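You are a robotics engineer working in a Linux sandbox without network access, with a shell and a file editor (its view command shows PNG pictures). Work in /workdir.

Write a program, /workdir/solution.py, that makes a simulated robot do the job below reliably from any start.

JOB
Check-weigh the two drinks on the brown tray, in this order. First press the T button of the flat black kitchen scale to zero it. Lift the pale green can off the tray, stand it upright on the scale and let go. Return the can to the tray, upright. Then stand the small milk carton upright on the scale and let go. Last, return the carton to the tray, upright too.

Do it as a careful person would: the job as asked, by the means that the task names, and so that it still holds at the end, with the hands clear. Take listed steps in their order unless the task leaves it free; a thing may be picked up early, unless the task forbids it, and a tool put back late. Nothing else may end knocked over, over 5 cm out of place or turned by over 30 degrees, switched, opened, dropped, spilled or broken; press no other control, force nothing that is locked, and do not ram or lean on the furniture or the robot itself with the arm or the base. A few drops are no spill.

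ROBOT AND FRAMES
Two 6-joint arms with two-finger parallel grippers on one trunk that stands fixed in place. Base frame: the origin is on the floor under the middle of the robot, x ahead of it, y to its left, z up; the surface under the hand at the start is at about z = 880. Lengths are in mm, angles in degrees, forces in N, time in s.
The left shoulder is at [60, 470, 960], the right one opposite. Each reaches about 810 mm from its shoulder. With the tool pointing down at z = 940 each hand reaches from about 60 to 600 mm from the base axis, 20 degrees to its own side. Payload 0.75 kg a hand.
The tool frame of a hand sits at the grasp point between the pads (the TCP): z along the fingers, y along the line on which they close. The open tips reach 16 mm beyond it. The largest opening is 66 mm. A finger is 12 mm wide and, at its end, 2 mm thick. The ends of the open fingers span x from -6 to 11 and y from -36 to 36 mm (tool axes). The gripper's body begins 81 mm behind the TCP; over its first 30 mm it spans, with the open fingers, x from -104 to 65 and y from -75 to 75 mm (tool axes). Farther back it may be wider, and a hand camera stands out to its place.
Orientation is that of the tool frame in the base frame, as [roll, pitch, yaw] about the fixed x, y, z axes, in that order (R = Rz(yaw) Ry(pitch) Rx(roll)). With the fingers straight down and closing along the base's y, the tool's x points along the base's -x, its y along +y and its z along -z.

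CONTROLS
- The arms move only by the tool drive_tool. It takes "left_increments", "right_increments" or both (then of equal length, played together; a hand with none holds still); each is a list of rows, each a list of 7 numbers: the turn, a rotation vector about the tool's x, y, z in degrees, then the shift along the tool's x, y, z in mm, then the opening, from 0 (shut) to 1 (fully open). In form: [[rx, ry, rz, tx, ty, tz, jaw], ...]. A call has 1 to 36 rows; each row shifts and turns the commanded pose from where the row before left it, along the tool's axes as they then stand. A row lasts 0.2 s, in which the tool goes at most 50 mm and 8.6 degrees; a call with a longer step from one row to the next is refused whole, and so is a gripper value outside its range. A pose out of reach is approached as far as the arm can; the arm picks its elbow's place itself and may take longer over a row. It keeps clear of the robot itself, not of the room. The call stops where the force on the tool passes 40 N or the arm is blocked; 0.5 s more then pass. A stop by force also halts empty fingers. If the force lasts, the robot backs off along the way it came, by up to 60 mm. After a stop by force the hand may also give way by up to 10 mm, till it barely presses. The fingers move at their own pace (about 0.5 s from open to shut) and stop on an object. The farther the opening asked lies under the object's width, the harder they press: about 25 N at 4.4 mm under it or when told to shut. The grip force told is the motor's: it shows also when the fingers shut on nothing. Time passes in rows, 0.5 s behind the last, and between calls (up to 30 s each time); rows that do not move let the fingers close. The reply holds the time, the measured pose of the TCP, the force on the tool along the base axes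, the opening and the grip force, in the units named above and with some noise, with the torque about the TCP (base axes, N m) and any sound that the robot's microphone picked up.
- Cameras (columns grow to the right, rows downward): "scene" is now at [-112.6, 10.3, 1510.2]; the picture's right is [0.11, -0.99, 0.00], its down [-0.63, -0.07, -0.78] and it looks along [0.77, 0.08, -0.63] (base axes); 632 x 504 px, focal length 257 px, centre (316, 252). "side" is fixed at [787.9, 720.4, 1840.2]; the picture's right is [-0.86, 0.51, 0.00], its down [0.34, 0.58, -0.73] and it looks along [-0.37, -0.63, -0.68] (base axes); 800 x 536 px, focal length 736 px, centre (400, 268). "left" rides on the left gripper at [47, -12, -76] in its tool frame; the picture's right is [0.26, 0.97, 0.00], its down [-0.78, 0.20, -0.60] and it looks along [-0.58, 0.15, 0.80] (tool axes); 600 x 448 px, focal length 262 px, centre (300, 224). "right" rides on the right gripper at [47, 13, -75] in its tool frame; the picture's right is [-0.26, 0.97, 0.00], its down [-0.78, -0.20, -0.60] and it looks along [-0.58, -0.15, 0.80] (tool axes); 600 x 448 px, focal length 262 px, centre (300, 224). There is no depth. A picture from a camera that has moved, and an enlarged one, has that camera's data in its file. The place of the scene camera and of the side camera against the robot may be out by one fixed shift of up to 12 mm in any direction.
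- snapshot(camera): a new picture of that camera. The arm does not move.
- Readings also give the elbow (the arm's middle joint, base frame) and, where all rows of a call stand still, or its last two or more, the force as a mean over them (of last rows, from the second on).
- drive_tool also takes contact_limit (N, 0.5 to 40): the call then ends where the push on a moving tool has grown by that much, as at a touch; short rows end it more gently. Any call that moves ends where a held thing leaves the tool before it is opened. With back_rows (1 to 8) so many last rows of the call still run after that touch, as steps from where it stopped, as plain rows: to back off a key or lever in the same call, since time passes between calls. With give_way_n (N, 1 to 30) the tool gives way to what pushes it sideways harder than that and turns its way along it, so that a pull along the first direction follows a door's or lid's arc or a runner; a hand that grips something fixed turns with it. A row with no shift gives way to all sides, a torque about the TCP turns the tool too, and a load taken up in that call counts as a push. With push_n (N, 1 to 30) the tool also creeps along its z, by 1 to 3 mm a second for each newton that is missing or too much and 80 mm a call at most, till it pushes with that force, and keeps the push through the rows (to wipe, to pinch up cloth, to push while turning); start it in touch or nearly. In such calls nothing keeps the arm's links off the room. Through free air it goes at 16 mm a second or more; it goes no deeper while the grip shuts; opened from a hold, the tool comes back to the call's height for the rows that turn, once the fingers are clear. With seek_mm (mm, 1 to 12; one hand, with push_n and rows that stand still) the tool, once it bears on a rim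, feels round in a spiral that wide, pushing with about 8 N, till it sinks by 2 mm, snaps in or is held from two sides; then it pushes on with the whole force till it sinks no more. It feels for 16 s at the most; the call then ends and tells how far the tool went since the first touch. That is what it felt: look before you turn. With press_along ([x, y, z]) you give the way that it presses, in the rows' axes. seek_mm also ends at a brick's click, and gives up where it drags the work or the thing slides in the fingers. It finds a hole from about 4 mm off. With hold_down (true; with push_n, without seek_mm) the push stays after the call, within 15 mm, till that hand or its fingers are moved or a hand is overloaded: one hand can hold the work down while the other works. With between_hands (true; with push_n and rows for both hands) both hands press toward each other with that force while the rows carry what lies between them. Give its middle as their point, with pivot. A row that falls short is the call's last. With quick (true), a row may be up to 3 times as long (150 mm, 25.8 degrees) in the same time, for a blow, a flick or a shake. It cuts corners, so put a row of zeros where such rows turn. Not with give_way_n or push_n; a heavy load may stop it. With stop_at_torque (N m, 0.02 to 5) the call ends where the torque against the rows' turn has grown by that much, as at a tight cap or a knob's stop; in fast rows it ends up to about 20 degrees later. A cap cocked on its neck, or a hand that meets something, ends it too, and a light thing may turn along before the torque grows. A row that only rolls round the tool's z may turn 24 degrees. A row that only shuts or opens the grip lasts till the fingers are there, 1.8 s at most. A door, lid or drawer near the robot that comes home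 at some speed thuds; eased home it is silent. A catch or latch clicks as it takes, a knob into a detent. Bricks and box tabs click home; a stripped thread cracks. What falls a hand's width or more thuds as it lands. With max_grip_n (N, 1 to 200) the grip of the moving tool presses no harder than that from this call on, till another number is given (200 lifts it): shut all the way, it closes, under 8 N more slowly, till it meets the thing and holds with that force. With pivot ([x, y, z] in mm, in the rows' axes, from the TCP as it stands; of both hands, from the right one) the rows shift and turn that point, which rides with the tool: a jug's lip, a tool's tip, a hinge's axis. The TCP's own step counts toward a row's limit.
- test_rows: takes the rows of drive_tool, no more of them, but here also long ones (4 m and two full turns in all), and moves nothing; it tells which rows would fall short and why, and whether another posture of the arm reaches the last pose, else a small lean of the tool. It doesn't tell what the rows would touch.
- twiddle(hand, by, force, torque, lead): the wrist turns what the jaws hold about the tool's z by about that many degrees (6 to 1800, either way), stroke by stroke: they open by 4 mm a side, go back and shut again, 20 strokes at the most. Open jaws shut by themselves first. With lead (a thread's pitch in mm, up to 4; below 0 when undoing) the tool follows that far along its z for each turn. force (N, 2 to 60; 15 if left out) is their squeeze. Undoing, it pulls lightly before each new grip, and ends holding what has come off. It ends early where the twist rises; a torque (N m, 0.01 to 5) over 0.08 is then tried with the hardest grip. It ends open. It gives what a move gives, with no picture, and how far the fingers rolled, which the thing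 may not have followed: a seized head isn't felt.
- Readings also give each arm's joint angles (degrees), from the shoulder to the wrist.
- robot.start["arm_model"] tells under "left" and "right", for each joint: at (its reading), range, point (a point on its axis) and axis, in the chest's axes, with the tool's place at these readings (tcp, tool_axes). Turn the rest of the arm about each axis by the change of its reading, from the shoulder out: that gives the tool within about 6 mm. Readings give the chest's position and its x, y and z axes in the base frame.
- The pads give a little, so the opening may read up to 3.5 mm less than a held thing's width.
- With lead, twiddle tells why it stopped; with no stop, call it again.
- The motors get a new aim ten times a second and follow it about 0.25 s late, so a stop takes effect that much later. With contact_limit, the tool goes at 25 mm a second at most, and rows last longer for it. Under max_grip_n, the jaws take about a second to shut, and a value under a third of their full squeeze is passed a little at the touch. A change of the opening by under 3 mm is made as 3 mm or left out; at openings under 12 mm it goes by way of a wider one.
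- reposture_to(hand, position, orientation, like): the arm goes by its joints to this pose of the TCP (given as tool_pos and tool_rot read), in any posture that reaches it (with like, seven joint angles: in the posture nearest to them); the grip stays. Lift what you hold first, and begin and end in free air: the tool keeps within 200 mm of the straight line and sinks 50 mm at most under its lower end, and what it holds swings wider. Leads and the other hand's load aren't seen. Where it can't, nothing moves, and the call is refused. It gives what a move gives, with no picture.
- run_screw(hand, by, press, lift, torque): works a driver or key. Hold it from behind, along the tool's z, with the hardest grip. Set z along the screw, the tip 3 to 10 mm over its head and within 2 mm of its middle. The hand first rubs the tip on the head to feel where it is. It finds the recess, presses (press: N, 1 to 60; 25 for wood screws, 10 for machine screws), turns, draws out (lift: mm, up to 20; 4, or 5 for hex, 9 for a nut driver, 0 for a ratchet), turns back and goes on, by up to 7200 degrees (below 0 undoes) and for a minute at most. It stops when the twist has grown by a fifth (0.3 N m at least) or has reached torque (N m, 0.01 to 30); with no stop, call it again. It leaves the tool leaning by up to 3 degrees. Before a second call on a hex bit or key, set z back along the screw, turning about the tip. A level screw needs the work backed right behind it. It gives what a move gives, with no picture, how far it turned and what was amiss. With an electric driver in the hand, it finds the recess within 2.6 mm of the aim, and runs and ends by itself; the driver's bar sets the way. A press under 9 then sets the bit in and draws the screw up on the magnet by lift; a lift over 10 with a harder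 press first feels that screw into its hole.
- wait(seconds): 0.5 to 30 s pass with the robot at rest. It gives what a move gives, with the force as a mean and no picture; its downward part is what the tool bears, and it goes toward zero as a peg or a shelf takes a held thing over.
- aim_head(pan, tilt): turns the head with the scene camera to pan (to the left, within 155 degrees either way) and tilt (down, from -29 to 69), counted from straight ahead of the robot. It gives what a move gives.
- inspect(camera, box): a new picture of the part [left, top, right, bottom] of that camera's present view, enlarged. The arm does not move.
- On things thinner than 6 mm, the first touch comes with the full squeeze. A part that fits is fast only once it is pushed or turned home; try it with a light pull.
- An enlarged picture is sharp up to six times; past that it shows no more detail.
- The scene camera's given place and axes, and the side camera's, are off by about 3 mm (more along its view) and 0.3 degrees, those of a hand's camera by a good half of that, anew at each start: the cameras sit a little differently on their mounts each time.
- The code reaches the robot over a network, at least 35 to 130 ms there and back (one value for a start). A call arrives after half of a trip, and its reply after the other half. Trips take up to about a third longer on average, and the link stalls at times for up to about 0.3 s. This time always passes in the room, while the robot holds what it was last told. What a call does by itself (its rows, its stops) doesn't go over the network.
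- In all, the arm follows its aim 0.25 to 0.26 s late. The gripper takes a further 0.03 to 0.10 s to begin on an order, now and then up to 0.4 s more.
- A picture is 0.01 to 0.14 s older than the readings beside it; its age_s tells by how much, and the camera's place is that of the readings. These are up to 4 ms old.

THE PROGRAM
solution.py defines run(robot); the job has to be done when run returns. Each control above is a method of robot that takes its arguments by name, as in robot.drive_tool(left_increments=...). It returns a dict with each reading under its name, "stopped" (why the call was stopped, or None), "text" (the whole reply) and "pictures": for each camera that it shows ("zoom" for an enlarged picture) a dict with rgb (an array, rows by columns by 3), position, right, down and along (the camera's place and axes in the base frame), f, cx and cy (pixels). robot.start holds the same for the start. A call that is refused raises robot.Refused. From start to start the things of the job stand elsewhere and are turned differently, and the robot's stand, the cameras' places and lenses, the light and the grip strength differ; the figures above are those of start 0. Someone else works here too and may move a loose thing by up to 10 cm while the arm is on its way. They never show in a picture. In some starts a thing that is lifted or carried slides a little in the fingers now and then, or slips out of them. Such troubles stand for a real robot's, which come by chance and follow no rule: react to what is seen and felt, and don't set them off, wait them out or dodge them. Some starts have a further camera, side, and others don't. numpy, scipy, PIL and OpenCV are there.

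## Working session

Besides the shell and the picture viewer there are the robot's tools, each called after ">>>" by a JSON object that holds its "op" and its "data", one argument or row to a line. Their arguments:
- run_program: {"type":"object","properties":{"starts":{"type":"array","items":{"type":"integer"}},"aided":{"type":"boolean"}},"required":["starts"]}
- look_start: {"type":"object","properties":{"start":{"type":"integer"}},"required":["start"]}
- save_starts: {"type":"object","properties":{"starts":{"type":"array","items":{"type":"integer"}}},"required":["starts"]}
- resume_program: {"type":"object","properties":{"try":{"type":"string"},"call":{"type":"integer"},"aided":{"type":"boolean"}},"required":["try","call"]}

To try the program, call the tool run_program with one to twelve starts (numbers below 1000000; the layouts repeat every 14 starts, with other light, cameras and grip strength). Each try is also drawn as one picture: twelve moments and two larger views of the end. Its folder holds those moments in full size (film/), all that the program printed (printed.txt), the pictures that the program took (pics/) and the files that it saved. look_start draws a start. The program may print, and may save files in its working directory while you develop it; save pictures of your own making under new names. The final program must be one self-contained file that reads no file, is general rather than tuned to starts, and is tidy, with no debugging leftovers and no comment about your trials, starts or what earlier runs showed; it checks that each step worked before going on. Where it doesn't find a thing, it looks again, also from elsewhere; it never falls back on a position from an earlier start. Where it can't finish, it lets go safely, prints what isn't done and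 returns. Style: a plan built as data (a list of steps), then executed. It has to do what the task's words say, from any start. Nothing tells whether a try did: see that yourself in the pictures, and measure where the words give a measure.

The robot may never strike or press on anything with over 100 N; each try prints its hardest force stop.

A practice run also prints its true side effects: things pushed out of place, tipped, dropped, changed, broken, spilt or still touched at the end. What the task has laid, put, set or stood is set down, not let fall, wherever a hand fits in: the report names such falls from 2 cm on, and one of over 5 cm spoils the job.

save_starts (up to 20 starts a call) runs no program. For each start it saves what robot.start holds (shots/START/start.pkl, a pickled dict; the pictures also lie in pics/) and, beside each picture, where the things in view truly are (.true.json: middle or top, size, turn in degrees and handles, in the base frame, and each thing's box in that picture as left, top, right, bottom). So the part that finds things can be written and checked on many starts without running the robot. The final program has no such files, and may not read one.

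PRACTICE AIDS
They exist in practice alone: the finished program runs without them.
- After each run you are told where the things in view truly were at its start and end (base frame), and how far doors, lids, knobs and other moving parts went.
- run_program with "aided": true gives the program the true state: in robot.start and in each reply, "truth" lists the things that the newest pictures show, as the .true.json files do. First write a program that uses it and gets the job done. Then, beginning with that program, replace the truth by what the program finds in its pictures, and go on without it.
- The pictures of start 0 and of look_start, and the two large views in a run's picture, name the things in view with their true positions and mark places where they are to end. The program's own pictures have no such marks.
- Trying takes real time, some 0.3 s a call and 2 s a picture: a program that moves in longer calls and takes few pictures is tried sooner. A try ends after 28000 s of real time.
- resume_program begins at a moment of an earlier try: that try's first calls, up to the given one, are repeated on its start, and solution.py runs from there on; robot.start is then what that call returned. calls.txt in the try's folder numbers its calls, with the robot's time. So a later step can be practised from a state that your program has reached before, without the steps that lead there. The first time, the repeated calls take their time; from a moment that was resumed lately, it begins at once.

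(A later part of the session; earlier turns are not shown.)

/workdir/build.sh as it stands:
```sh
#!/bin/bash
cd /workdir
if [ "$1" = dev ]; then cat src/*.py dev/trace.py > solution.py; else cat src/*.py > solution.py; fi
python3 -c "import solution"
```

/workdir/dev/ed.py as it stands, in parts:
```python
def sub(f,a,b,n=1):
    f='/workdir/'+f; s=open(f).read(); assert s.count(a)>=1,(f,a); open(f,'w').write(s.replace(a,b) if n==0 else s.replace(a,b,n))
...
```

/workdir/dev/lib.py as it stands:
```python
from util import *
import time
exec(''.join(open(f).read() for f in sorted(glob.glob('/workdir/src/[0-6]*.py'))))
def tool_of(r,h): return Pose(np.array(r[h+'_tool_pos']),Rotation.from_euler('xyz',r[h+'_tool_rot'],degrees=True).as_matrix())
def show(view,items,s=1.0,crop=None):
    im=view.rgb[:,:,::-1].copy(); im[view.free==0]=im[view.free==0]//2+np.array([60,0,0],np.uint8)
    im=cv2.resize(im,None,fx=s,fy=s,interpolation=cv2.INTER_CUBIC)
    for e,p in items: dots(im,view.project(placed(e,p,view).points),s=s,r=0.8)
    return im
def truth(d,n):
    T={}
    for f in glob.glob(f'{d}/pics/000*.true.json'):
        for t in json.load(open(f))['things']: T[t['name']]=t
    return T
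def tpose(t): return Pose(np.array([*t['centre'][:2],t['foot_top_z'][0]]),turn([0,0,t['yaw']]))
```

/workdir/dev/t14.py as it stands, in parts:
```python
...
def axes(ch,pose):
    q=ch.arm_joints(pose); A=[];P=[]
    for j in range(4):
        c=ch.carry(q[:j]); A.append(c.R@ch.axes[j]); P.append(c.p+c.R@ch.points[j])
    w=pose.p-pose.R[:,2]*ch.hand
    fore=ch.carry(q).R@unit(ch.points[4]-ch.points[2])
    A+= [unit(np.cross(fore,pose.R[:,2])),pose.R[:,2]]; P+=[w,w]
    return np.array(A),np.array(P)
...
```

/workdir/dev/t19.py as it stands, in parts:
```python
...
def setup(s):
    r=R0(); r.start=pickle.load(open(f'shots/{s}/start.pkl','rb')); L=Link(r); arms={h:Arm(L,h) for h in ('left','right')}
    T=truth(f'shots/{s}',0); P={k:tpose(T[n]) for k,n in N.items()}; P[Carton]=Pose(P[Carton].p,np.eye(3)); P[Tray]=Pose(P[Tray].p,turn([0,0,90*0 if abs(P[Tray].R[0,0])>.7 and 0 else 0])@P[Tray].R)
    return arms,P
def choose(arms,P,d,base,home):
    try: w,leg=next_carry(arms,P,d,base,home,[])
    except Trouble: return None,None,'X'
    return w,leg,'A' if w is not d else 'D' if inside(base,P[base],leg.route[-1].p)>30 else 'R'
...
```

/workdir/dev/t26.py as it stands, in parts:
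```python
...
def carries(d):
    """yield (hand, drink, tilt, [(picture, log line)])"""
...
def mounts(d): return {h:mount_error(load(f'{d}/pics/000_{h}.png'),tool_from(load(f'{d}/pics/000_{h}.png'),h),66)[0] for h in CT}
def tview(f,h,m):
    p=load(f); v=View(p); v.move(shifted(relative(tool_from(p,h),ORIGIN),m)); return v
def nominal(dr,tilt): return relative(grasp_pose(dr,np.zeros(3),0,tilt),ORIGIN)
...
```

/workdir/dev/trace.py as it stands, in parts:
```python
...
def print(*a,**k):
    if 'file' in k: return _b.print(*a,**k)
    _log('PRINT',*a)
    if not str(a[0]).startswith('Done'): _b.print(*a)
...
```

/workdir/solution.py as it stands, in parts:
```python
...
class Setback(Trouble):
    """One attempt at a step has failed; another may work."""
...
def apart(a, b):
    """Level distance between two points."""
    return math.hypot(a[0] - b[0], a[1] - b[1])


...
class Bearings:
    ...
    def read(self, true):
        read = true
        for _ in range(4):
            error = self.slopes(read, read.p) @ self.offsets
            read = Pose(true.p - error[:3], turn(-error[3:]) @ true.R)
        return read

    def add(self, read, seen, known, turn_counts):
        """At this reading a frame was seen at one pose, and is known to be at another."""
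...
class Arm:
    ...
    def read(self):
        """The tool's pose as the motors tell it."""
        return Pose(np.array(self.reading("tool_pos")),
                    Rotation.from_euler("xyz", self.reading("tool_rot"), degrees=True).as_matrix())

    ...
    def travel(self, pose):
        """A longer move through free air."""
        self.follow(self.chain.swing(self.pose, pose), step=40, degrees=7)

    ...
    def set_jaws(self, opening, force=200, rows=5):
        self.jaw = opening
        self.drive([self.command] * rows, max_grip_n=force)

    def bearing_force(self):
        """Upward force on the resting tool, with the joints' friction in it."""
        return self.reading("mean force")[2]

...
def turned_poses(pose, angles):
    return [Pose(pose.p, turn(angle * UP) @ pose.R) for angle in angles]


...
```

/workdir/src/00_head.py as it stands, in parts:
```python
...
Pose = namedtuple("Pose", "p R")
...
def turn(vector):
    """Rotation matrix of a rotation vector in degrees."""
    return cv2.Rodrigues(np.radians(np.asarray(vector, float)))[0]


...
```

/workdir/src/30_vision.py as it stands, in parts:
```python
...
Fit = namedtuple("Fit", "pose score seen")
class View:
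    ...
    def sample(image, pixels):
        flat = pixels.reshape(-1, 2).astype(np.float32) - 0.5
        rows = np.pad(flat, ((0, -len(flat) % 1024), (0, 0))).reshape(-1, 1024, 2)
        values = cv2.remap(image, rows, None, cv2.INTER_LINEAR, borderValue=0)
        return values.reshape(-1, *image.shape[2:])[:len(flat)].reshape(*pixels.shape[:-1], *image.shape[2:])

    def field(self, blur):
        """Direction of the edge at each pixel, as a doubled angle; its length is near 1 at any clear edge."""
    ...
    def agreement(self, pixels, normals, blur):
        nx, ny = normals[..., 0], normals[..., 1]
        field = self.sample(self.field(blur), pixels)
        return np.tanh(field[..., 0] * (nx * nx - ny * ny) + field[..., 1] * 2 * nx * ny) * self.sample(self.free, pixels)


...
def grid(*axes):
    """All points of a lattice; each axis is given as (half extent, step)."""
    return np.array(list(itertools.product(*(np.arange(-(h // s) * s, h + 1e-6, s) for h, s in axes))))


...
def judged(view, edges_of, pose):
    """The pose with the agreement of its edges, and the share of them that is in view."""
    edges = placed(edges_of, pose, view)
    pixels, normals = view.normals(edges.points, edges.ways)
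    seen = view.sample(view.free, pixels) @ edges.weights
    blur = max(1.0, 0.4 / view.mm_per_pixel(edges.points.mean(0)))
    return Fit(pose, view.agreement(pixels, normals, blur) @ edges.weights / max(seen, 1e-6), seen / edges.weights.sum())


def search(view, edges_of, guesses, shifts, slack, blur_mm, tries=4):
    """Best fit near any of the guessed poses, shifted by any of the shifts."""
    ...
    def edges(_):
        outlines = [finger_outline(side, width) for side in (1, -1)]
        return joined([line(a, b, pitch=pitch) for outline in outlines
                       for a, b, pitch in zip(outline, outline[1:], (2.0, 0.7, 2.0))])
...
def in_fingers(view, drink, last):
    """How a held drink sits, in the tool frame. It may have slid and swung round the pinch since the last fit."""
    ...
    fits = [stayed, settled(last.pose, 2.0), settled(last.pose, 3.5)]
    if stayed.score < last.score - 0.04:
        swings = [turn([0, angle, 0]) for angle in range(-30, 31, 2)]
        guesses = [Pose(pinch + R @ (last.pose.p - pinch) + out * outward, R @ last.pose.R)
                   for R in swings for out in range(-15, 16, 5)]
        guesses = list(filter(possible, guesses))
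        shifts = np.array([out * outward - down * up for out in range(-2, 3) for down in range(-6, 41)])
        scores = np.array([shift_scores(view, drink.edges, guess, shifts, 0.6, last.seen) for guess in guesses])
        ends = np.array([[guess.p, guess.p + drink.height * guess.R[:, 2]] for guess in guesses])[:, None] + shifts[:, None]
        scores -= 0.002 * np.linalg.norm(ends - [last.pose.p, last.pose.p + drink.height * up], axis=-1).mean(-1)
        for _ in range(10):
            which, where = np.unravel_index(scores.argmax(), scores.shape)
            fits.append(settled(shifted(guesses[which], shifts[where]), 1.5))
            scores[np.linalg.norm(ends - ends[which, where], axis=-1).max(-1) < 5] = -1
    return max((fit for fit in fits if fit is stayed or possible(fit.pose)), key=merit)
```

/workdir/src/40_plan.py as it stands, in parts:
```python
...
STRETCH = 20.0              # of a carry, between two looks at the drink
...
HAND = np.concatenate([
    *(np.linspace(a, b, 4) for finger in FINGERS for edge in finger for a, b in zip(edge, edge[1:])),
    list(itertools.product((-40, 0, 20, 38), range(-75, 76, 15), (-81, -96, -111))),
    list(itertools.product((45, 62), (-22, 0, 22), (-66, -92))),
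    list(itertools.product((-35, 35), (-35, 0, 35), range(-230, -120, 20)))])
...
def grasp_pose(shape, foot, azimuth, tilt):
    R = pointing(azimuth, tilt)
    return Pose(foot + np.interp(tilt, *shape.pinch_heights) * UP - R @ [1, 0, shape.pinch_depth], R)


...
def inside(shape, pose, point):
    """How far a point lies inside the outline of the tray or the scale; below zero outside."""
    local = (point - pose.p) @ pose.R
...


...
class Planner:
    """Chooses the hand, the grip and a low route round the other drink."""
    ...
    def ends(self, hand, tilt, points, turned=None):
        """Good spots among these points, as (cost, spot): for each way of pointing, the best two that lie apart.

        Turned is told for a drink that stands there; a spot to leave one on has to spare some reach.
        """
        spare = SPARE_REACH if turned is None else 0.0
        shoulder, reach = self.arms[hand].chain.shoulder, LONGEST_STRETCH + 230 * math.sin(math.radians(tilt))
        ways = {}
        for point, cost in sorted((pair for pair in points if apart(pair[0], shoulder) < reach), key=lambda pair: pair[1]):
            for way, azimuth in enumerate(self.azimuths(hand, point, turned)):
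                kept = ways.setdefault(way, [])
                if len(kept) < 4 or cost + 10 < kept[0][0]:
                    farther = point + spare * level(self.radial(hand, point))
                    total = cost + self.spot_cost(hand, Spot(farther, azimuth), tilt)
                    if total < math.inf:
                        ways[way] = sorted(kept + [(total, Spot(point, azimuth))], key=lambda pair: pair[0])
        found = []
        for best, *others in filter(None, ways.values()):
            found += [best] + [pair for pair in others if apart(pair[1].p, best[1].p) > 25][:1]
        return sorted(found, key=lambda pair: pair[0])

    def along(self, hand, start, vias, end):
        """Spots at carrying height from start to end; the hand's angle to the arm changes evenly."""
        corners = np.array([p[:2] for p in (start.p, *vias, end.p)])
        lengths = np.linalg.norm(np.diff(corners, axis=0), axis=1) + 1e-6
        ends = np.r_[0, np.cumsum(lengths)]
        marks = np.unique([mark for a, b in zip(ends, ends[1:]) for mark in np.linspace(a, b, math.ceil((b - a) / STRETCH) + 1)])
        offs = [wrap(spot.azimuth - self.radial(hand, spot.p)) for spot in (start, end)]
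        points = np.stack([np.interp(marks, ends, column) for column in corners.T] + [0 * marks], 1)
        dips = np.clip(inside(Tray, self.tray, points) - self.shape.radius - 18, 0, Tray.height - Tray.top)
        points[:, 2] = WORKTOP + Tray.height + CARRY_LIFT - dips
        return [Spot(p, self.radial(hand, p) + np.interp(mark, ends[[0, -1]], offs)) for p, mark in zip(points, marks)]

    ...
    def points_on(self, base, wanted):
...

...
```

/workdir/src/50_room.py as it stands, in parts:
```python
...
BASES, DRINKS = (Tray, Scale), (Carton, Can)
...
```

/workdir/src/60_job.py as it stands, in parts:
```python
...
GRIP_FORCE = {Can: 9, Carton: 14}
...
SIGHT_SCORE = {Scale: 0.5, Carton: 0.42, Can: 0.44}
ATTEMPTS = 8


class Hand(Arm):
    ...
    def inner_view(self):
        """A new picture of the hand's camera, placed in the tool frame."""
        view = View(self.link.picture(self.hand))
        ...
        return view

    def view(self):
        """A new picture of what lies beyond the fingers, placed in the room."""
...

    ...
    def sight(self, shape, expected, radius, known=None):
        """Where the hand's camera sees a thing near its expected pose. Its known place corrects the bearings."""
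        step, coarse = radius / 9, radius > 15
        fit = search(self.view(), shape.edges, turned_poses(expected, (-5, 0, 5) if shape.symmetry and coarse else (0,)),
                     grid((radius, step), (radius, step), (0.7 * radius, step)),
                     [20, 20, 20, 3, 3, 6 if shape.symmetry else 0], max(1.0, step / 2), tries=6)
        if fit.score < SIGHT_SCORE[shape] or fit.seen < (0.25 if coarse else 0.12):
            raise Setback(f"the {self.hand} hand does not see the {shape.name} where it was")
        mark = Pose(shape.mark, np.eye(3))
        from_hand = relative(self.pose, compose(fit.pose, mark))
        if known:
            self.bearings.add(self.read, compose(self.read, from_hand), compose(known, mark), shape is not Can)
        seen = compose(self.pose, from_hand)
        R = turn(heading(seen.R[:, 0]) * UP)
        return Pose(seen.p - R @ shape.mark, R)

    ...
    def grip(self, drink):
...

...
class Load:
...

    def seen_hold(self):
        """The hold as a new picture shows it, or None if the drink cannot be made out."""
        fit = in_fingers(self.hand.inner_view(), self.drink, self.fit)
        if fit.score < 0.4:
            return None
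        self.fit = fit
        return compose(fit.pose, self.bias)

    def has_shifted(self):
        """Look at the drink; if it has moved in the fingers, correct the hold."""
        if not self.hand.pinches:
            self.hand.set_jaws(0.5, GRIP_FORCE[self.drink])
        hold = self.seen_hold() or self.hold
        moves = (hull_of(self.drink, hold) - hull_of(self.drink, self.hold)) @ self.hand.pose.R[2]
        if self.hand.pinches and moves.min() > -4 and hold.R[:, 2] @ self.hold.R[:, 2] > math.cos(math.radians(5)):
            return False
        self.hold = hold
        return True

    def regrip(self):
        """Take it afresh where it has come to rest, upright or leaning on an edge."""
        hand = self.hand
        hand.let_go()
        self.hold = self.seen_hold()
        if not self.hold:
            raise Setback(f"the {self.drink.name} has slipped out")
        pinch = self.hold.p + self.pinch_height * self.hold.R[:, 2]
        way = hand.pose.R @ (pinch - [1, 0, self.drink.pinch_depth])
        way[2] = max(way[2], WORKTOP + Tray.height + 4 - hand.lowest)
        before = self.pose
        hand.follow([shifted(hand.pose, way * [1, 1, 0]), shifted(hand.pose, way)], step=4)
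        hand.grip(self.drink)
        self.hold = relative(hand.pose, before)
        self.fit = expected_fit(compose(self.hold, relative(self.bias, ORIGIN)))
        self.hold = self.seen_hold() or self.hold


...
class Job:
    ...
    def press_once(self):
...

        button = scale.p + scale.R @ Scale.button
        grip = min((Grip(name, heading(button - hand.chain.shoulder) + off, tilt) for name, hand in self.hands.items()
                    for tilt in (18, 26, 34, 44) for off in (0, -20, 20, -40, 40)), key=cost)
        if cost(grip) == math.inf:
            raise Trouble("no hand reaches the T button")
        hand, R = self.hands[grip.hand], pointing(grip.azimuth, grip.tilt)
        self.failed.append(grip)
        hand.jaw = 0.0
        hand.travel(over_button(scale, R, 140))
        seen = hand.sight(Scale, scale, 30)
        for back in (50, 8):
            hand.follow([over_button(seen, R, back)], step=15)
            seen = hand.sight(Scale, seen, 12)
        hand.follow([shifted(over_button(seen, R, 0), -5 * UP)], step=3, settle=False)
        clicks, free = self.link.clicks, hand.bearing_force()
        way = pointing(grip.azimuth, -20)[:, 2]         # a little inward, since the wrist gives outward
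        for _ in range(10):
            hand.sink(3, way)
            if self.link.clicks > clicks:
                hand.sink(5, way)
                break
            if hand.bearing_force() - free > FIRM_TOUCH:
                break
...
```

```bash
cd /workdir && cat > dev/t31.py <<'E'
from t19 import *
arms,P=setup(2)
P[Tray]=Pose(np.array([655,188,880.]),turn([0,0,28])); P[Scale]=Pose(np.array([500,-218,880.]),turn([0,0,13])); P[Carton]=Pose(np.array([403,222,880.]),turn([0,0,3])); P[Can]=Pose(np.array([660,118,884.]),np.eye(3))
pl=Planner(arms,P,Carton,5)
for hand in arms:
  for tilt in (40,48,55,62,68):
    g=grasp_pose(Carton,P[Carton].p,0,tilt)
    print(hand,tilt,'low %.0f'%(HAND@g.R.T+g.p)[:,2].min(),[(round(c),round(s.azimuth)) for c,s in pl.ends(hand,tilt,[(P[Carton].p,0.)],3)],len(pl.ends(hand,tilt,pl.points_on(Scale,None))))
def one(args):
    s,d,seed=args; rng=np.random.default_rng(seed); arms,P=setup(s); home=P[d].p
    leg=choose(arms,P,d,Scale,home)[1]
    spots=[sp for sp in leg.route if max(inside(b,P[b],sp.p) for b in BASES)<-10]
    if not spots: return s,d.name,'none'
    sp=spots[rng.integers(len(spots))]; P[d]=Pose(np.array([*sp.p[:2],880]),turn([0,0,sp.azimuth-leg.grip.azimuth+rng.uniform(-15,15)])@P[d].R)
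    return s,d.name,sp.p[:2].round(),choose(arms,P,d,Scale,home)[2],choose(arms,P,d,Tray,home)[2]
with Pool(2) as p:
    for r in p.map(one,[(s,d,s) for s in range(14) for d in DRINKS],1): print(*r)
E
python3 dev/t31.py
```

```text
left 40 low 917 [(10, 3), (13, -87)] 0
left 48 low 916 [(10, 3), (13, -87)] 0
left 55 low 916 [(11, 3), (13, -87)] 0
left 62 low 908 [] 0
left 68 low 904 [] 0
right 40 low 917 [] 7
right 48 low 916 [] 6
right 55 low 916 [] 6
right 62 low 908 [] 4
right 68 low 904 [] 4
0 carton [367. -35.] D D
0 can [390. -25.] D D
1 carton [369.  -7.] D D
1 can [437.   4.] D D
2 carton [412. -61.] D D
2 can [477. -72.] D D
3 carton [370. -82.] D D
3 can [428. -85.] D D
4 carton [372. -12.] D D
4 can [439. -17.] D D
5 carton [390. -16.] D D
5 can none
6 carton [449.  -4.] D D
6 can [504. -11.] D D
7 carton [406. -82.] D D
7 can none
8 carton [392.  19.] D D
8 can [464.   1.] D D
9 carton none
9 can [ 438. -109.] D D
10 carton [350. -27.] D D
10 can [412.  -5.] D D
11 carton [405.  20.] D D
11 can [475.  27.] D D
12 carton [443. -26.] D D
12 can [493. -14.] D D
13 carton none
13 can [ 462. -138.] D D
```

```bash
cd /workdir && cat > dev/t32.py <<'E'
from t26 import *
from multiprocessing import Pool
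def one(d):
    M=mounts(d); out=[]
    try:
      for h,dr,tilt,L in carries(d):
        fit=Fit(nominal(dr,tilt),1,0.5)
        for p,l in L:
            if 'REGRIP' in l: fit=Fit(nominal(dr,tilt),1,0.5)
            f=in_fingers(tview(p,h,M[h]),dr,fit); out.append((f.score,dr.name,p))
            if f.score>=0.4: fit=f
    except IndexError: pass
    return out
with Pool(2) as p: res=sum(p.map(one,sorted(sum((glob.glob(a) for a in sys.argv[1:]),[])),1),[])
res.sort(); print(len(res))
for r in res[:14]: print('%.2f'%r[0],*r[1:])
E
time python3 dev/t32.py 'runs/024_*' 'runs/023_start20*' runs/023_start210
```

```text
2001
0.35 carton runs/024_start219/pics/227_left.png
0.35 carton runs/024_start219/pics/229_left.png
0.36 carton runs/024_start212/pics/364_right.png
0.36 carton runs/024_start219/pics/225_left.png
0.36 carton runs/024_start212/pics/360_right.png
0.36 carton runs/024_start212/pics/339_right.png
0.37 carton runs/024_start212/pics/362_right.png
0.37 carton runs/024_start222/pics/325_left.png
0.38 carton runs/023_start209/pics/395_right.png
0.38 carton runs/024_start219/pics/233_left.png
0.38 carton runs/024_start212/pics/356_right.png
0.38 carton runs/024_start219/pics/231_left.png
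0.38 carton runs/024_start212/pics/331_right.png
0.38 carton runs/024_start217/pics/318_right.png
real	1m55.313s
user	3m35.658s
sys	0m11.454s
```

```bash
cd /workdir && grep -B30 -A3 "did not click" runs/025_start6/trace.txt | cut -c1-230 | tail -26; grep -A16 "did not click" runs/025_start6/trace.txt | cut -c1-200 | tail -14
```

```text
   20 #14   sight left carton 0.62 0.77 vs exp [ 0.1  1.5 -0.3] yaw -0.0 ('off', array([-0.1, -0.2, -0.2,  2.2, -1.6,  0.6, -0.4, -4.4,  0.7]))
   22 #16   sight left carton 0.66 0.87 vs exp [ 2.6  1.5 -1.1] yaw 2.0 ('off', array([-0.5, -0.2, -0.2,  2.6, -1.9,  1. , -3.9, -5. ,  1.3]))
   26 #18   sight left carton 0.63 0.89 vs exp [ 0.8 -3.3 -0.1] yaw 1.1 ('off', array([-0.4, -0.1, -0.1,  2.9, -2.4,  0.8, -6.7, -3.1,  1.4]))
   33 #23 survey tray [534. 170.] 0 0.61/1.00 | scale [ 488. -174.] -103 0.72/1.00 | carton [535. 252.] 1 0.64/1.00 true [530. 250. 884.] yaw -90 tilt 0 | can [537. 122.] 0 0.66/1.00 true [530. 120. 884.] yaw -90 tilt 0
   33 #23 PRINT Done: take bearings with the left hand.
   37 #25   sight right scale 0.75 0.70 vs exp [ 0.1  1.9 -1. ] yaw -103.8 ('off', array([-0.4, -0.2, -0.1,  2.5,  0.2,  1.4, -0. , -5.9,  2.1]))
   40 #27   sight right scale 0.66 0.76 vs exp [-3.   1.3 -2.4] yaw -104.1 ('off', array([ -0.9,  -0.4,  -0.2,   5. ,   0.4,  -0.2,   4.7, -10.7,   2.8]))
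   44 #29   sight right scale 0.75 0.70 vs exp [-0.3  0.7  1.2] yaw -103.2 ('off', array([ -1.1,  -0.2,  -0.2,   5.6,   0.4,  -0.8,   4.6, -11.7,   2.9]))
   48 #32      follow r J1.0 out 361 dq [-0.  -0.1 -0.3] err q [0.01, 0.08, -0.02] cmd [0.05, -0.88, -0.25] err [-0.5  0.3 -0.9] learnt [-0.07, -0.81]
   51 #35 survey tray [534. 170.] 0 0.61/1.00 | scale [ 488. -174.] -103 0.72/1.00 | carton [535. 252.] 1 0.64/1.00 true [530. 250. 884.] yaw -90 tilt 0 | can [537. 122.] 0 0.66/1.00 true [530. 120. 884.] yaw -90 tilt 0
   51 #35 PRINT Done: take bearings with the right hand.
   55 #37   sight right scale 0.73 0.68 vs exp [ 1.7 -0.3 -2.5] yaw -103.8 
   58 #38      follow r J0.0 out 350 dq [-0.3  8.6  7.7] err q [0.03, -0.16, 0.35] cmd [0.07, -0.81, -0.24] err [-1.6 -1.8 -1.2] learnt [-0.13, -0.44]
   58 #39   sight right scale 0.69 0.45 vs exp [-1.2 -0.   1.4] yaw -104.0 
   60 #40      follow r J0.0 out 362 dq [0.  5.  1.5] err q [0.07, -0.02, 0.16] cmd [0.05, -0.76, -0.38] err [-1.  -0.6 -0.8] learnt [-0.13, -0.42]
   60 #41   sight right scale 0.56 0.33 vs exp [ 2.9  0.3 -7.5] yaw -103.8 
   63 #42    !! drive_tool heard: click
   63 #42      follow r J0.0 out 367 dq [-0.4  2.5  0.7] err q [0.22, 0.05, -0.43] cmd [-0.09, -0.02, -0.22] err [-0.2  1.1  1.5] learnt [-0.13, -0.46]
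   64 #43     sink z 919.5 f 11.7
   66 #44     sink z 919.4 f 17.1
   68 #45     sink z 919.5 f 19.4
   71 #46      follow r J0.0 out 324 dq [  0.  -14.6 -10. ] err q [0.01, 0.33, 0.09] cmd [-0.06, -0.71, -0.27] err [ 0.3  0.5 -2.6] learnt [-0.39, -0.46]
   71 #46 PRINT Trying again: the T button did not click.
   76 #51 survey tray [534. 170.] 0 0.61/1.00 | scale [ 488. -174.] -103 0.72/1.00 | carton [535. 252.] 1 0.64/1.00 true [530. 250. 884.] yaw -90 tilt 0 | can [537. 122.] 0 0.66/1.00 true [530. 120. 884.] yaw -90 tilt 0
   80 #53   sight right scale 0.73 0.65 vs exp [ 1.5 -0.6 -0.7] yaw -103.7 
   84 #54      follow r J0.0 out 356 dq [-2.3  7.4  8. ] err q [0.15, -0.07, 0.26] cmd [0.12, -0.9, -0.3] err [-1.8 -0.8 -1.2] learnt [-0.36, -0.45]
   84 #54      follow r J0.0 out 356 dq [-2.3  7.4  8. ] err q [0.15, -0.07, 0.26] cmd [0.12, -0.9, -0.3] err [-1.8 -0.8 -1.2] learnt [-0.36, -0.45]
   84 #55   sight right scale 0.69 0.55 vs exp [-2.  -0.9  1.9] yaw -103.6 
   86 #56      follow r J0.0 out 366 dq [-0.9  4.3  2.1] err q [-0.05, 0.08, -0.12] cmd [0.06, -0.88, -0.4] err [-0.2 -0.8 -0.3] learnt [-0.36, -0.51]
   86 #57   sight right scale 0.64 0.40 vs exp [ 0.1 -0.5  0. ] yaw -104.1 
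   88 #58      follow r J0.0 out 368 dq [-0.1  1.3  0.9] err q [0.06, 0.04, 0.03] cmd [-0.03, -0.11, 0.05] err [-1.2 -0.5 -0.8] learnt [-0.36, -0.54]
   90 #59     sink z 924.9 f 6.3
   91 #60     sink z 922.0 f 5.9
   93 #61    !! drive_tool heard: click
   93 #61     sink z 920.6 f 7.0
   94 #62     sink z 919.3 f 14.8
   98 #63      follow r J0.0 out 330 dq [  3.1 -13.6 -12.8] err q [-0.09, 0.03, -0.05] cmd [0.06, -0.88, -0.37] err [0.4 0.3 0.1] learnt [-0.39, -0.54]
  104 #68 survey tray [534. 170.] 0 0.61/1.00 | scale [ 488. -174.] -103 0.72/1.00 | carton [535. 252.] 1 0.64/1.00 true [530. 250. 884.] yaw -90 tilt 0 | can [537. 122.] 0 0.66/1.00 true [530. 120. 8
  104 #68 PRINT Done: press the T button.
  104 #68 take can left az 2 48
```

```bash
cd /workdir && rm -rf src_bak3 && cp -r src src_bak3 && cat dev/ed.py && python3 - <<'E'
import sys; sys.path.insert(0,'dev')
from ed import *
f='src/60_job.py'
sub(f,'''    def seen_hold(self):
        """The hold as a new picture shows it, or None if the drink cannot be made out."""
        fit = in_fingers(self.hand.inner_view(), self.drink, self.fit)
        if fit.score < 0.4:
            return None
        self.fit = fit
''','''    def seen_hold(self, pinched):
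        """The hold as a new picture shows it. An unclear picture changes nothing, if the drink has stayed pinched."""
        fit = in_fingers(self.hand.inner_view(), self.drink, self.fit)
        if fit.score < (DIM_SCORE if pinched else CLEAR_SCORE):
            raise Setback(f"the {self.drink.name} has slipped out")
        if fit.score < CLEAR_SCORE:
            return self.hold
        self.fit = fit
''')
sub(f,'''        if not self.hand.pinches:
            self.hand.set_jaws(0.5, GRIP_FORCE[self.drink])
        hold = self.seen_hold() or self.hold
''','''        pinched = self.hand.pinches
        if not pinched:
            self.hand.set_jaws(0.5, GRIP_FORCE[self.drink])
        hold = self.seen_hold(pinched)
''')
sub(f,'''        self.hold = self.seen_hold()
        if not self.hold:
            raise Setback(f"the {self.drink.name} has slipped out")
''','''        self.hold = self.seen_hold(pinched=False)
''')
sub(f,"self.hold = self.seen_hold() or self.hold","self.hold = self.seen_hold(pinched=True)")
sub(f,"ATTEMPTS = 8\n","DIM_SCORE, CLEAR_SCORE = 0.27, 0.4          # of a drink in the fingers\nATTEMPTS = 8\n")
sub(f,'''        hand.jaw = 0.0
        hand.travel(over_button''','''        hand.jaw, clicks = 0.0, self.link.clicks
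        hand.travel(over_button''')
sub(f,"clicks, free = self.link.clicks, hand.bearing_force()","free = hand.bearing_force()")
E
./build.sh; awk 'length>120{print FILENAME": "FNR": "length}' src/*.py; python3 -m pyflakes solution.py 2>&1 | head
```

```text
def sub(f,a,b,n=1):
    f='/workdir/'+f; s=open(f).read(); assert s.count(a)>=1,(f,a); open(f,'w').write(s.replace(a,b) if n==0 else s.replace(a,b,n))
def cut(f,a,b,new):
    f='/workdir/'+f; s=open(f).read(); i=s.index(a); j=s.index(b,i) if b else len(s); open(f,'w').write(s[:i]+new+s[j:])
src/30_vision.py: 72: 122
src/30_vision.py: 139: 121
src/30_vision.py: 206: 124
src/40_plan.py: 159: 123
src/40_plan.py: 177: 129
src/60_job.py: 55: 121
python3.13: No module named pyflakes
```

```bash
cd /workdir && python3 - <<'E'
import sys; sys.path.insert(0,'dev')
from ed import *
f='src/30_vision.py'
sub(f,'''        return np.tanh(field[..., 0] * (nx * nx - ny * ny) + field[..., 1] * 2 * nx * ny) * self.sample(self.free, pixels)
''','''        match = field[..., 0] * (nx * nx - ny * ny) + field[..., 1] * 2 * nx * ny
        return np.tanh(match) * self.sample(self.free, pixels)
''')
sub(f,'''    return Fit(pose, view.agreement(pixels, normals, blur) @ edges.weights / max(seen, 1e-6), seen / edges.weights.sum())
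''','''    score = view.agreement(pixels, normals, blur) @ edges.weights / max(seen, 1e-6)
    return Fit(pose, score, seen / edges.weights.sum())
''')
sub(f,'''        ends = np.array([[guess.p, guess.p + drink.height * guess.R[:, 2]] for guess in guesses])[:, None] + shifts[:, None]
''','''        axes = np.array([[guess.p, guess.p + drink.height * guess.R[:, 2]] for guess in guesses])
        ends = axes[:, None] + shifts[:, None]
''')
f='src/40_plan.py'
sub(f,'''        for point, cost in sorted((pair for pair in points if apart(pair[0], shoulder) < reach), key=lambda pair: pair[1]):
''','''        near = [(point, cost) for point, cost in points if apart(point, shoulder) < reach]
        for point, cost in sorted(near, key=lambda pair: pair[1]):
''')
sub(f,'''        marks = np.unique([mark for a, b in zip(ends, ends[1:]) for mark in np.linspace(a, b, math.ceil((b - a) / STRETCH) + 1)])
''','''        marks = np.unique([mark for a, b in zip(ends, ends[1:])
                           for mark in np.linspace(a, b, math.ceil((b - a) / STRETCH) + 1)])
''')
f='src/60_job.py'
sub(f,'''        fit = search(self.view(), shape.edges, turned_poses(expected, (-5, 0, 5) if shape.symmetry and coarse else (0,)),
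                     grid((radius, step), (radius, step), (0.7 * radius, step)),
''','''        guesses = turned_poses(expected, (-5, 0, 5) if shape.symmetry and coarse else (0,))
        fit = search(self.view(), shape.edges, guesses, grid((radius, step), (radius, step), (0.7 * radius, step)),
''')
E
./build.sh; awk 'length>120{print FILENAME": "FNR": "length}' src/*.py; python3 - <<'E'
import ast,re,collections
s=open('/workdir/solution.py').read(); t=ast.parse(s)
defs=set()
for n in ast.walk(t):
    if isinstance(n,(ast.FunctionDef,ast.ClassDef)): defs.add(n.name)
    if isinstance(n,ast.Name) and isinstance(n.ctx,ast.Store): defs.add(n.id)
    if isinstance(n,ast.Attribute) and isinstance(n.ctx,ast.Store): defs.add(n.attr)
    if isinstance(n,ast.arg): defs.add(n.arg)
loads=set(n.id for n in ast.walk(t) if isinstance(n,ast.Name) and isinstance(n.ctx,ast.Load))|set(n.attr for n in ast.walk(t) if isinstance(n,ast.Attribute) and isinstance(n.ctx,ast.Load))
print(sorted(defs-loads))
for f in ast.walk(t):
    if isinstance(f,ast.FunctionDef):
        st={n.id for n in ast.walk(f) if isinstance(n,ast.Name) and isinstance(n.ctx,ast.Store)}|{a.arg for a in f.args.args}
        ld={n.id for n in ast.walk(f) if isinstance(n,ast.Name) and isinstance(n.ctx,ast.Load)}
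        if st-ld-{'_','self','cls'}: print(f.name,st-ld)
E
./build.sh dev
```

```text
['_', 'run']
```

>>> {"op": "run_program", "data": {
  "starts": [223,224,225,226,227,228,229,230,231,232,233,234]
}}

```text
start 223: the program ran to its end; ended at 534 s after 411 calls; force stops 0; side effects: none; picture: runs/026_start223/film.png
truly, at the start (base frame, mm): kitchen scale tare button middle [340.0, -243.0, 899.0], slid to -0.0 (shut 0.0, open 2.0); empty soda can middle [480.0, 20.0, 945.0], turned -90.0 degrees; kitchen scale middle [442.0, -252.0, 889.0], turned -128.0 degrees; mess tray middle [480.0, 70.0, 890.0], turned 0.0 degrees; chocolate milk carton middle [480.0, 150.0, 933.0], turned -90.0 degrees
truly, at the end (base frame, mm): kitchen scale tare button middle [323.0, -320.0, 899.0], slid to -0.0 (shut 0.0, open 2.0); empty soda can middle [480.0, 21.0, 945.0], turned -90.0 degrees; kitchen scale middle [424.0, -336.0, 889.0], turned -131.0 degrees; mess tray middle [480.0, 70.0, 890.0], turned 0.0 degrees; chocolate milk carton middle [386.0, 114.0, 933.0], turned -55.0 degrees; salad spinner crank middle [284.0, 700.0, 947.0], turned to 0.0 degrees (shut 0.0, open 360.0); orange middle [366.0, -709.0, 921.0], turned -101.0 degrees
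truly, parts that move: kitchen scale tare button slides from 0 (shut) to 2 (open) mm: -0 at the start, -0 to 2 on the way, -0 at the end; salad spinner crank turns from 0 (shut) to 360 (open) degrees: 0 at the start, 0 to 0 on the way, 0 at the end; third island back left drawer slides from 0 (shut) to 260 (open) mm: 0 at the start, 0 to 0 on the way, 0 at the end; bread bin lid turns from 0 (shut) to 78 (open) degrees: -0 at the start, -0 to -0 on the way, -0 at the end
Trying again: the right hand does not see the scale where it was.

start 224: the program ran to its end; ended at 433 s after 339 calls; force stops 0; side effects: none; picture: runs/026_start224/film.png
truly, at the start (base frame, mm): kitchen scale tare button middle [358.0, -286.0, 899.0], slid to -0.0 (shut 0.0, open 2.0); empty soda can middle [480.0, 70.0, 945.0], turned -90.0 degrees; kitchen scale middle [375.0, -185.0, 889.0], turned -42.0 degrees; mess tray middle [480.0, 120.0, 890.0], turned 0.0 degrees; chocolate milk carton middle [480.0, 200.0, 933.0], turned -90.0 degrees
truly, at the end (base frame, mm): kitchen scale tare button middle [358.0, -286.0, 899.0], slid to -0.0 (shut 0.0, open 2.0); empty soda can middle [474.0, 50.0, 945.0], turned -75.0 degrees; kitchen scale middle [375.0, -185.0, 889.0], turned -42.0 degrees; mess tray middle [480.0, 120.0, 890.0], turned 0.0 degrees; chocolate milk carton middle [468.0, 183.0, 933.0], turned -87.0 degrees; orange middle [366.0, -660.0, 921.0], turned -101.0 degrees; orange middle [440.0, -678.0, 919.0], turned -52.0 degrees; orange middle [354.0, -735.0, 918.0], turned -39.0 degrees
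truly, parts that move: kitchen scale tare button slides from 0 (shut) to 2 (open) mm: -0 at the start, -0 to 2 on the way, -0 at the end; third island back left drawer slides from 0 (shut) to 260 (open) mm: 0 at the start, 0 to 0 on the way, 0 at the end; salad spinner crank turns from 0 (shut) to 360 (open) degrees: 0 at the start, 0 to 0 on the way, 0 at the end

start 225: the program ran to its end; ended at 500 s after 385 calls; force stops 0; side effects: none; picture: runs/026_start225/film.png
truly, at the start (base frame, mm): kitchen scale tare button middle [436.0, -251.0, 899.0], slid to -0.0 (shut 0.0, open 2.0); empty soda can middle [480.0, 120.0, 945.0], turned -90.0 degrees; kitchen scale middle [374.0, -170.0, 889.0], turned 5.0 degrees; mess tray middle [480.0, 170.0, 890.0], turned 0.0 degrees; chocolate milk carton middle [480.0, 250.0, 933.0], turned -90.0 degrees
truly, at the end (base frame, mm): kitchen scale tare button middle [404.0, -299.0, 899.0], slid to -0.0 (shut 0.0, open 2.0); empty soda can middle [449.0, 110.0, 945.0], turned -75.0 degrees; kitchen scale middle [342.0, -218.0, 889.0], turned 5.0 degrees; mess tray middle [480.0, 170.0, 890.0], turned 0.0 degrees; chocolate milk carton middle [424.0, 232.0, 933.0], turned 5.0 degrees; orange middle [366.0, -610.0, 921.0], turned -101.0 degrees; orange middle [440.0, -628.0, 919.0], turned -52.0 degrees; orange middle [354.0, -685.0, 918.0], turned -39.0 degrees
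truly, parts that move: kitchen scale tare button slides from 0 (shut) to 2 (open) mm: -0 at the start, -0 to 2 on the way, -0 at the end; third island back left drawer slides from 0 (shut) to 260 (open) mm: 0 at the start, 0 to 0 on the way, 0 at the end; bread bin lid turns from 0 (shut) to 78 (open) degrees: -0 at the start, -0 to -0 on the way, -0 at the end
Trying again: the right hand does not see the scale where it was.

start 226: the program ran to its end; ended at 808 s after 574 calls; force stops 12, the hardest at 40 N; side effects: none; picture: runs/026_start226/film.png
truly, at the start (base frame, mm): kitchen scale tare button middle [543.0, -273.0, 899.0], slid to -0.0 (shut 0.0, open 2.0); empty soda can middle [480.0, 120.0, 945.0], turned -90.0 degrees; kitchen scale middle [477.0, -195.0, 889.0], turned 8.0 degrees; mess tray middle [480.0, 170.0, 890.0], turned 0.0 degrees; chocolate milk carton middle [480.0, 250.0, 933.0], turned -90.0 degrees; orange middle [354.0, -685.0, 918.0], turned -39.0 degrees; orange middle [356.0, -782.0, 920.0], turned -171.0 degrees; orange middle [366.0, -610.0, 921.0], turned -101.0 degrees; orange middle [451.0, -708.0, 919.0], turned 135.0 degrees; orange crate middle [440.0, -770.0, 935.0], turned -94.0 degrees; orange middle [335.0, -854.0, 919.0], turned 124.0 degrees; orange middle [453.0, -780.0, 920.0], turned 53.0 degrees; orange middle [440.0, -628.0, 919.0], turned -52.0 degrees; orange middle [440.0, -865.0, 920.0], turned -141.0 degrees; orange middle [340.0, -941.0, 921.0], turned -107.0 degrees; orange middle [542.0, -617.0, 921.0], turned 125.0 degrees
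truly, at the end (base frame, mm): kitchen scale tare button middle [595.0, -256.0, 899.0], slid to -0.0 (shut 0.0, open 2.0); empty soda can middle [454.0, 105.0, 945.0], turned -138.0 degrees; kitchen scale middle [529.0, -177.0, 889.0], turned 7.0 degrees; mess tray middle [483.0, 169.0, 890.0], turned 0.0 degrees; chocolate milk carton middle [369.0, 166.0, 933.0], turned -128.0 degrees; orange middle [366.0, -610.0, 921.0], turned -101.0 degrees; orange middle [440.0, -628.0, 919.0], turned -52.0 degrees; orange middle [354.0, -685.0, 918.0], turned -39.0 degrees
truly, parts that move: kitchen scale tare button slides from 0 (shut) to 2 (open) mm: -0 at the start, -0 to 2 on the way, -0 at the end; bread bin lid turns from 0 (shut) to 78 (open) degrees: -0 at the start, -0 to -0 on the way, -0 at the end; third island back left drawer slides from 0 (shut) to 260 (open) mm: 0 at the start, 0 to 0 on the way, 0 at the end; nutcracker lever turns from 0 (shut) to 97 (open) degrees: -0 at the start, -0 to -0 on the way, -0 at the end
Trying again: the right hand does not see the scale where it was.
Trying again: the right arm was stopped: stopped in row 3 (right hand): the force on the tool passed its limit at 40 N (the readings are from after the stop); the commanded pose is now the measured one.
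Trying again: the T button did not click.
Trying again: the T button did not click.
Trying again: the T button did not click.
Trying again: the right arm was stopped: stopped in row 5 (right hand): the force on the tool passed its limit at 40 N (the readings are from after the stop); the commanded pose is now the measured one.
Trying again: a finger has landed on the carton.
Trying again: the left arm was stopped: stopped in row 18 (left hand): the force on the tool passed its limit at 40 N (the readings are from after the stop); the commanded pose is now the measured one.

start 227: the program ran to its end; ended at 435 s after 313 calls; force stops 0; side effects: none; picture: runs/026_start227/film.png
truly, at the start (base frame, mm): kitchen scale tare button middle [463.0, -124.0, 899.0], slid to -0.0 (shut 0.0, open 2.0); empty soda can middle [480.0, 20.0, 945.0], turned -90.0 degrees; kitchen scale middle [384.0, -189.0, 889.0], turned 97.0 degrees; mess tray middle [480.0, 70.0, 890.0], turned 0.0 degrees; chocolate milk carton middle [480.0, 150.0, 933.0], turned -90.0 degrees
truly, at the end (base frame, mm): kitchen scale tare button middle [463.0, -124.0, 899.0], slid to -0.0 (shut 0.0, open 2.0); empty soda can middle [487.0, 28.0, 945.0], turned -103.0 degrees; kitchen scale middle [384.0, -189.0, 889.0], turned 97.0 degrees; mess tray middle [480.0, 70.0, 890.0], turned 0.0 degrees; chocolate milk carton middle [450.0, 138.0, 933.0], turned -92.0 degrees; salad spinner crank middle [284.0, 700.0, 947.0], turned to 0.0 degrees (shut 0.0, open 360.0); orange middle [366.0, -709.0, 921.0], turned -101.0 degrees
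truly, parts that move: kitchen scale tare button slides from 0 (shut) to 2 (open) mm: -0 at the start, -0 to 2 on the way, -0 at the end; salad spinner crank turns from 0 (shut) to 360 (open) degrees: 0 at the start, 0 to 0 on the way, 0 at the end

start 228: the program ran to its end; ended at 463 s after 361 calls; force stops 0; side effects: none; picture: runs/026_start228/film.png
truly, at the start (base frame, mm): kitchen scale tare button middle [345.0, -69.0, 899.0], slid to -0.0 (shut 0.0, open 2.0); empty soda can middle [480.0, 120.0, 945.0], turned -90.0 degrees; kitchen scale middle [392.0, -160.0, 889.0], turned 175.0 degrees; mess tray middle [480.0, 170.0, 890.0], turned 0.0 degrees; chocolate milk carton middle [480.0, 250.0, 933.0], turned -90.0 degrees
truly, at the end (base frame, mm): kitchen scale tare button middle [345.0, -69.0, 899.0], slid to -0.0 (shut 0.0, open 2.0); empty soda can middle [451.0, 105.0, 945.0], turned -89.0 degrees; kitchen scale middle [392.0, -160.0, 889.0], turned 175.0 degrees; mess tray middle [480.0, 170.0, 890.0], turned 0.0 degrees; chocolate milk carton middle [419.0, 233.0, 933.0], turned -84.0 degrees; orange middle [366.0, -610.0, 921.0], turned -101.0 degrees; orange middle [440.0, -628.0, 919.0], turned -52.0 degrees; orange middle [354.0, -685.0, 918.0], turned -39.0 degrees
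truly, parts that move: kitchen scale tare button slides from 0 (shut) to 2 (open) mm: -0 at the start, -0 to 2 on the way, -0 at the end; third island back left drawer slides from 0 (shut) to 260 (open) mm: 0 at the start, 0 to 0 on the way, 0 at the end

start 229: the program ran to its end; ended at 456 s after 349 calls; force stops 0; side effects: none; picture: runs/026_start229/film.png
truly, at the start (base frame, mm): kitchen scale tare button middle [357.0, -57.0, 899.0], slid to -0.0 (shut 0.0, open 2.0); empty soda can middle [480.0, 70.0, 945.0], turned -90.0 degrees; kitchen scale middle [413.0, -142.0, 889.0], turned -179.0 degrees; mess tray middle [480.0, 120.0, 890.0], turned 0.0 degrees; chocolate milk carton middle [480.0, 200.0, 933.0], turned -90.0 degrees
truly, at the end (base frame, mm): kitchen scale tare button middle [357.0, -57.0, 899.0], slid to -0.0 (shut 0.0, open 2.0); empty soda can middle [472.0, 59.0, 945.0], turned -26.0 degrees; kitchen scale middle [413.0, -142.0, 889.0], turned -179.0 degrees; mess tray middle [480.0, 120.0, 890.0], turned 0.0 degrees; chocolate milk carton middle [466.0, 187.0, 933.0], turned -100.0 degrees; orange middle [366.0, -659.0, 921.0], turned -101.0 degrees; orange middle [440.0, -678.0, 919.0], turned -52.0 degrees; orange middle [354.0, -735.0, 918.0], turned -39.0 degrees
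truly, parts that move: kitchen scale tare button slides from 0 (shut) to 2 (open) mm: -0 at the start, -0 to 2 on the way, -0 at the end; salad spinner crank turns from 0 (shut) to 360 (open) degrees: 0 at the start, 0 to 0 on the way, 0 at the end

start 230: the program ran to its end; ended at 639 s after 457 calls; force stops 0; side effects: none; picture: runs/026_start230/film.png
truly, at the start (base frame, mm): kitchen scale tare button middle [386.0, -205.0, 899.0], slid to -0.0 (shut 0.0, open 2.0); empty soda can middle [530.0, 120.0, 945.0], turned -90.0 degrees; kitchen scale middle [483.0, -172.0, 889.0], turned -104.0 degrees; mess tray middle [530.0, 170.0, 890.0], turned 0.0 degrees; chocolate milk carton middle [530.0, 250.0, 933.0], turned -90.0 degrees
truly, at the end (base frame, mm): kitchen scale tare button middle [387.0, -205.0, 899.0], slid to -0.0 (shut 0.0, open 2.0); empty soda can middle [644.0, 232.0, 945.0], turned -91.0 degrees; kitchen scale middle [483.0, -172.0, 889.0], turned -104.0 degrees; mess tray middle [530.0, 170.0, 890.0], turned 0.0 degrees; chocolate milk carton middle [412.0, 106.0, 933.0], turned -122.0 degrees; orange middle [416.0, -610.0, 921.0], turned -101.0 degrees; orange middle [404.0, -685.0, 918.0], turned -39.0 degrees; orange middle [490.0, -628.0, 919.0], turned -52.0 degrees
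truly, parts that move: kitchen scale tare button slides from 0 (shut) to 2 (open) mm: -0 at the start, -0 to 2 on the way, -0 at the end; third island back left drawer slides from 0 (shut) to 260 (open) mm: 0 at the start, 0 to 0 on the way, 0 at the end; bread bin lid turns from 0 (shut) to 78 (open) degrees: -0 at the start, -0 to -0 on the way, -0 at the end; scale platter slides from -1 (shut) to 16 (open) mm: -0 at the start, -0 to -0 on the way, -0 at the end

start 231: the program ran to its end; ended at 413 s after 306 calls; force stops 0; side effects: none; picture: runs/026_start231/film.png
truly, at the start (base frame, mm): kitchen scale tare button middle [445.0, -100.0, 899.0], slid to -0.0 (shut 0.0, open 2.0); empty soda can middle [480.0, 20.0, 945.0], turned -90.0 degrees; kitchen scale middle [478.0, -197.0, 889.0], turned 166.0 degrees; mess tray middle [480.0, 70.0, 890.0], turned 0.0 degrees; chocolate milk carton middle [480.0, 150.0, 933.0], turned -90.0 degrees
truly, at the end (base frame, mm): kitchen scale tare button middle [445.0, -100.0, 899.0], slid to -0.0 (shut 0.0, open 2.0); empty soda can middle [480.0, 21.0, 945.0], turned -90.0 degrees; kitchen scale middle [478.0, -197.0, 889.0], turned 166.0 degrees; mess tray middle [480.0, 70.0, 890.0], turned 0.0 degrees; chocolate milk carton middle [362.0, 114.0, 933.0], turned -130.0 degrees; salad spinner crank middle [284.0, 700.0, 947.0], turned to 0.0 degrees (shut 0.0, open 360.0); orange middle [366.0, -709.0, 921.0], turned -101.0 degrees
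truly, parts that move: kitchen scale tare button slides from 0 (shut) to 2 (open) mm: -0 at the start, -0 to 2 on the way, -0 at the end; salad spinner crank turns from 0 (shut) to 360 (open) degrees: 0 at the start, 0 to 0 on the way, 0 at the end; bread bin lid turns from 0 (shut) to 78 (open) degrees: -0 at the start, -0 to -0 on the way, -0 at the end

start 232: the program ran to its end; ended at 443 s after 332 calls; force stops 0; side effects: none; picture: runs/026_start232/film.png
truly, at the start (base frame, mm): kitchen scale tare button middle [338.0, -125.0, 899.0], slid to -0.0 (shut 0.0, open 2.0); empty soda can middle [480.0, 120.0, 945.0], turned -90.0 degrees; kitchen scale middle [440.0, -114.0, 889.0], turned -117.0 degrees; mess tray middle [480.0, 170.0, 890.0], turned 0.0 degrees; chocolate milk carton middle [480.0, 250.0, 933.0], turned -90.0 degrees
truly, at the end (base frame, mm): kitchen scale tare button middle [339.0, -125.0, 899.0], slid to -0.0 (shut 0.0, open 2.0); empty soda can middle [480.0, 105.0, 945.0], turned -91.0 degrees; kitchen scale middle [440.0, -114.0, 889.0], turned -117.0 degrees; mess tray middle [480.0, 170.0, 890.0], turned 0.0 degrees; chocolate milk carton middle [454.0, 243.0, 933.0], turned -143.0 degrees; orange middle [366.0, -609.0, 921.0], turned -101.0 degrees; orange middle [440.0, -628.0, 919.0], turned -52.0 degrees; orange middle [354.0, -685.0, 918.0], turned -39.0 degrees
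truly, parts that move: kitchen scale tare button slides from 0 (shut) to 2 (open) mm: -0 at the start, -0 to 2 on the way, -0 at the end; bread bin lid turns from 0 (shut) to 78 (open) degrees: -0 at the start, -0 to -0 on the way, -0 at the end

start 233: the program ran to its end; ended at 493 s after 367 calls; force stops 0; side effects: none; picture: runs/026_start233/film.png
truly, at the start (base frame, mm): kitchen scale tare button middle [410.0, -364.0, 899.0], slid to -0.0 (shut 0.0, open 2.0); empty soda can middle [480.0, 20.0, 945.0], turned -90.0 degrees; kitchen scale middle [387.0, -265.0, 889.0], turned -20.0 degrees; mess tray middle [480.0, 70.0, 890.0], turned 0.0 degrees; chocolate milk carton middle [480.0, 150.0, 933.0], turned -90.0 degrees
truly, at the end (base frame, mm): kitchen scale tare button middle [410.0, -364.0, 899.0], slid to -0.0 (shut 0.0, open 2.0); empty soda can middle [479.0, 25.0, 945.0], turned -88.0 degrees; kitchen scale middle [387.0, -265.0, 889.0], turned -20.0 degrees; mess tray middle [480.0, 70.0, 890.0], turned 0.0 degrees; chocolate milk carton middle [388.0, 121.0, 933.0], turned -54.0 degrees; salad spinner crank middle [284.0, 700.0, 947.0], turned to 0.0 degrees (shut 0.0, open 360.0); orange middle [366.0, -709.0, 921.0], turned -101.0 degrees
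truly, parts that move: kitchen scale tare button slides from 0 (shut) to 2 (open) mm: -0 at the start, -0 to 2 on the way, -0 at the end; salad spinner crank turns from 0 (shut) to 360 (open) degrees: 0 at the start, 0 to 0 on the way, 0 at the end; salad spinner lid turns from 0 (shut) to 105 (open) degrees: -0 at the start, -0 to -0 on the way, -0 at the end; third island back left drawer slides from 0 (shut) to 260 (open) mm: 0 at the start, 0 to 0 on the way, 0 at the end; bread bin lid turns from 0 (shut) to 78 (open) degrees: -0 at the start, -0 to -0 on the way, -0 at the end

start 234: the program ran to its end; ended at 452 s after 337 calls; force stops 0; side effects: none; picture: runs/026_start234/film.png
truly, at the start (base frame, mm): kitchen scale tare button middle [429.0, -57.0, 899.0], slid to -0.0 (shut 0.0, open 2.0); empty soda can middle [480.0, 120.0, 945.0], turned -90.0 degrees; kitchen scale middle [352.0, -124.0, 889.0], turned 98.0 degrees; mess tray middle [480.0, 170.0, 890.0], turned 0.0 degrees; chocolate milk carton middle [480.0, 250.0, 933.0], turned -90.0 degrees
truly, at the end (base frame, mm): kitchen scale tare button middle [429.0, -57.0, 899.0], slid to -0.0 (shut 0.0, open 2.0); empty soda can middle [463.0, 103.0, 945.0], turned -106.0 degrees; kitchen scale middle [352.0, -124.0, 889.0], turned 98.0 degrees; mess tray middle [480.0, 170.0, 890.0], turned 0.0 degrees; chocolate milk carton middle [484.0, 240.0, 933.0], turned -141.0 degrees; orange middle [366.0, -609.0, 921.0], turned -101.0 degrees; orange middle [354.0, -685.0, 918.0], turned -39.0 degrees; orange middle [440.0, -628.0, 919.0], turned -52.0 degrees
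truly, parts that move: kitchen scale tare button slides from 0 (shut) to 2 (open) mm: -0 at the start, -0 to 2 on the way, -0 at the end
```

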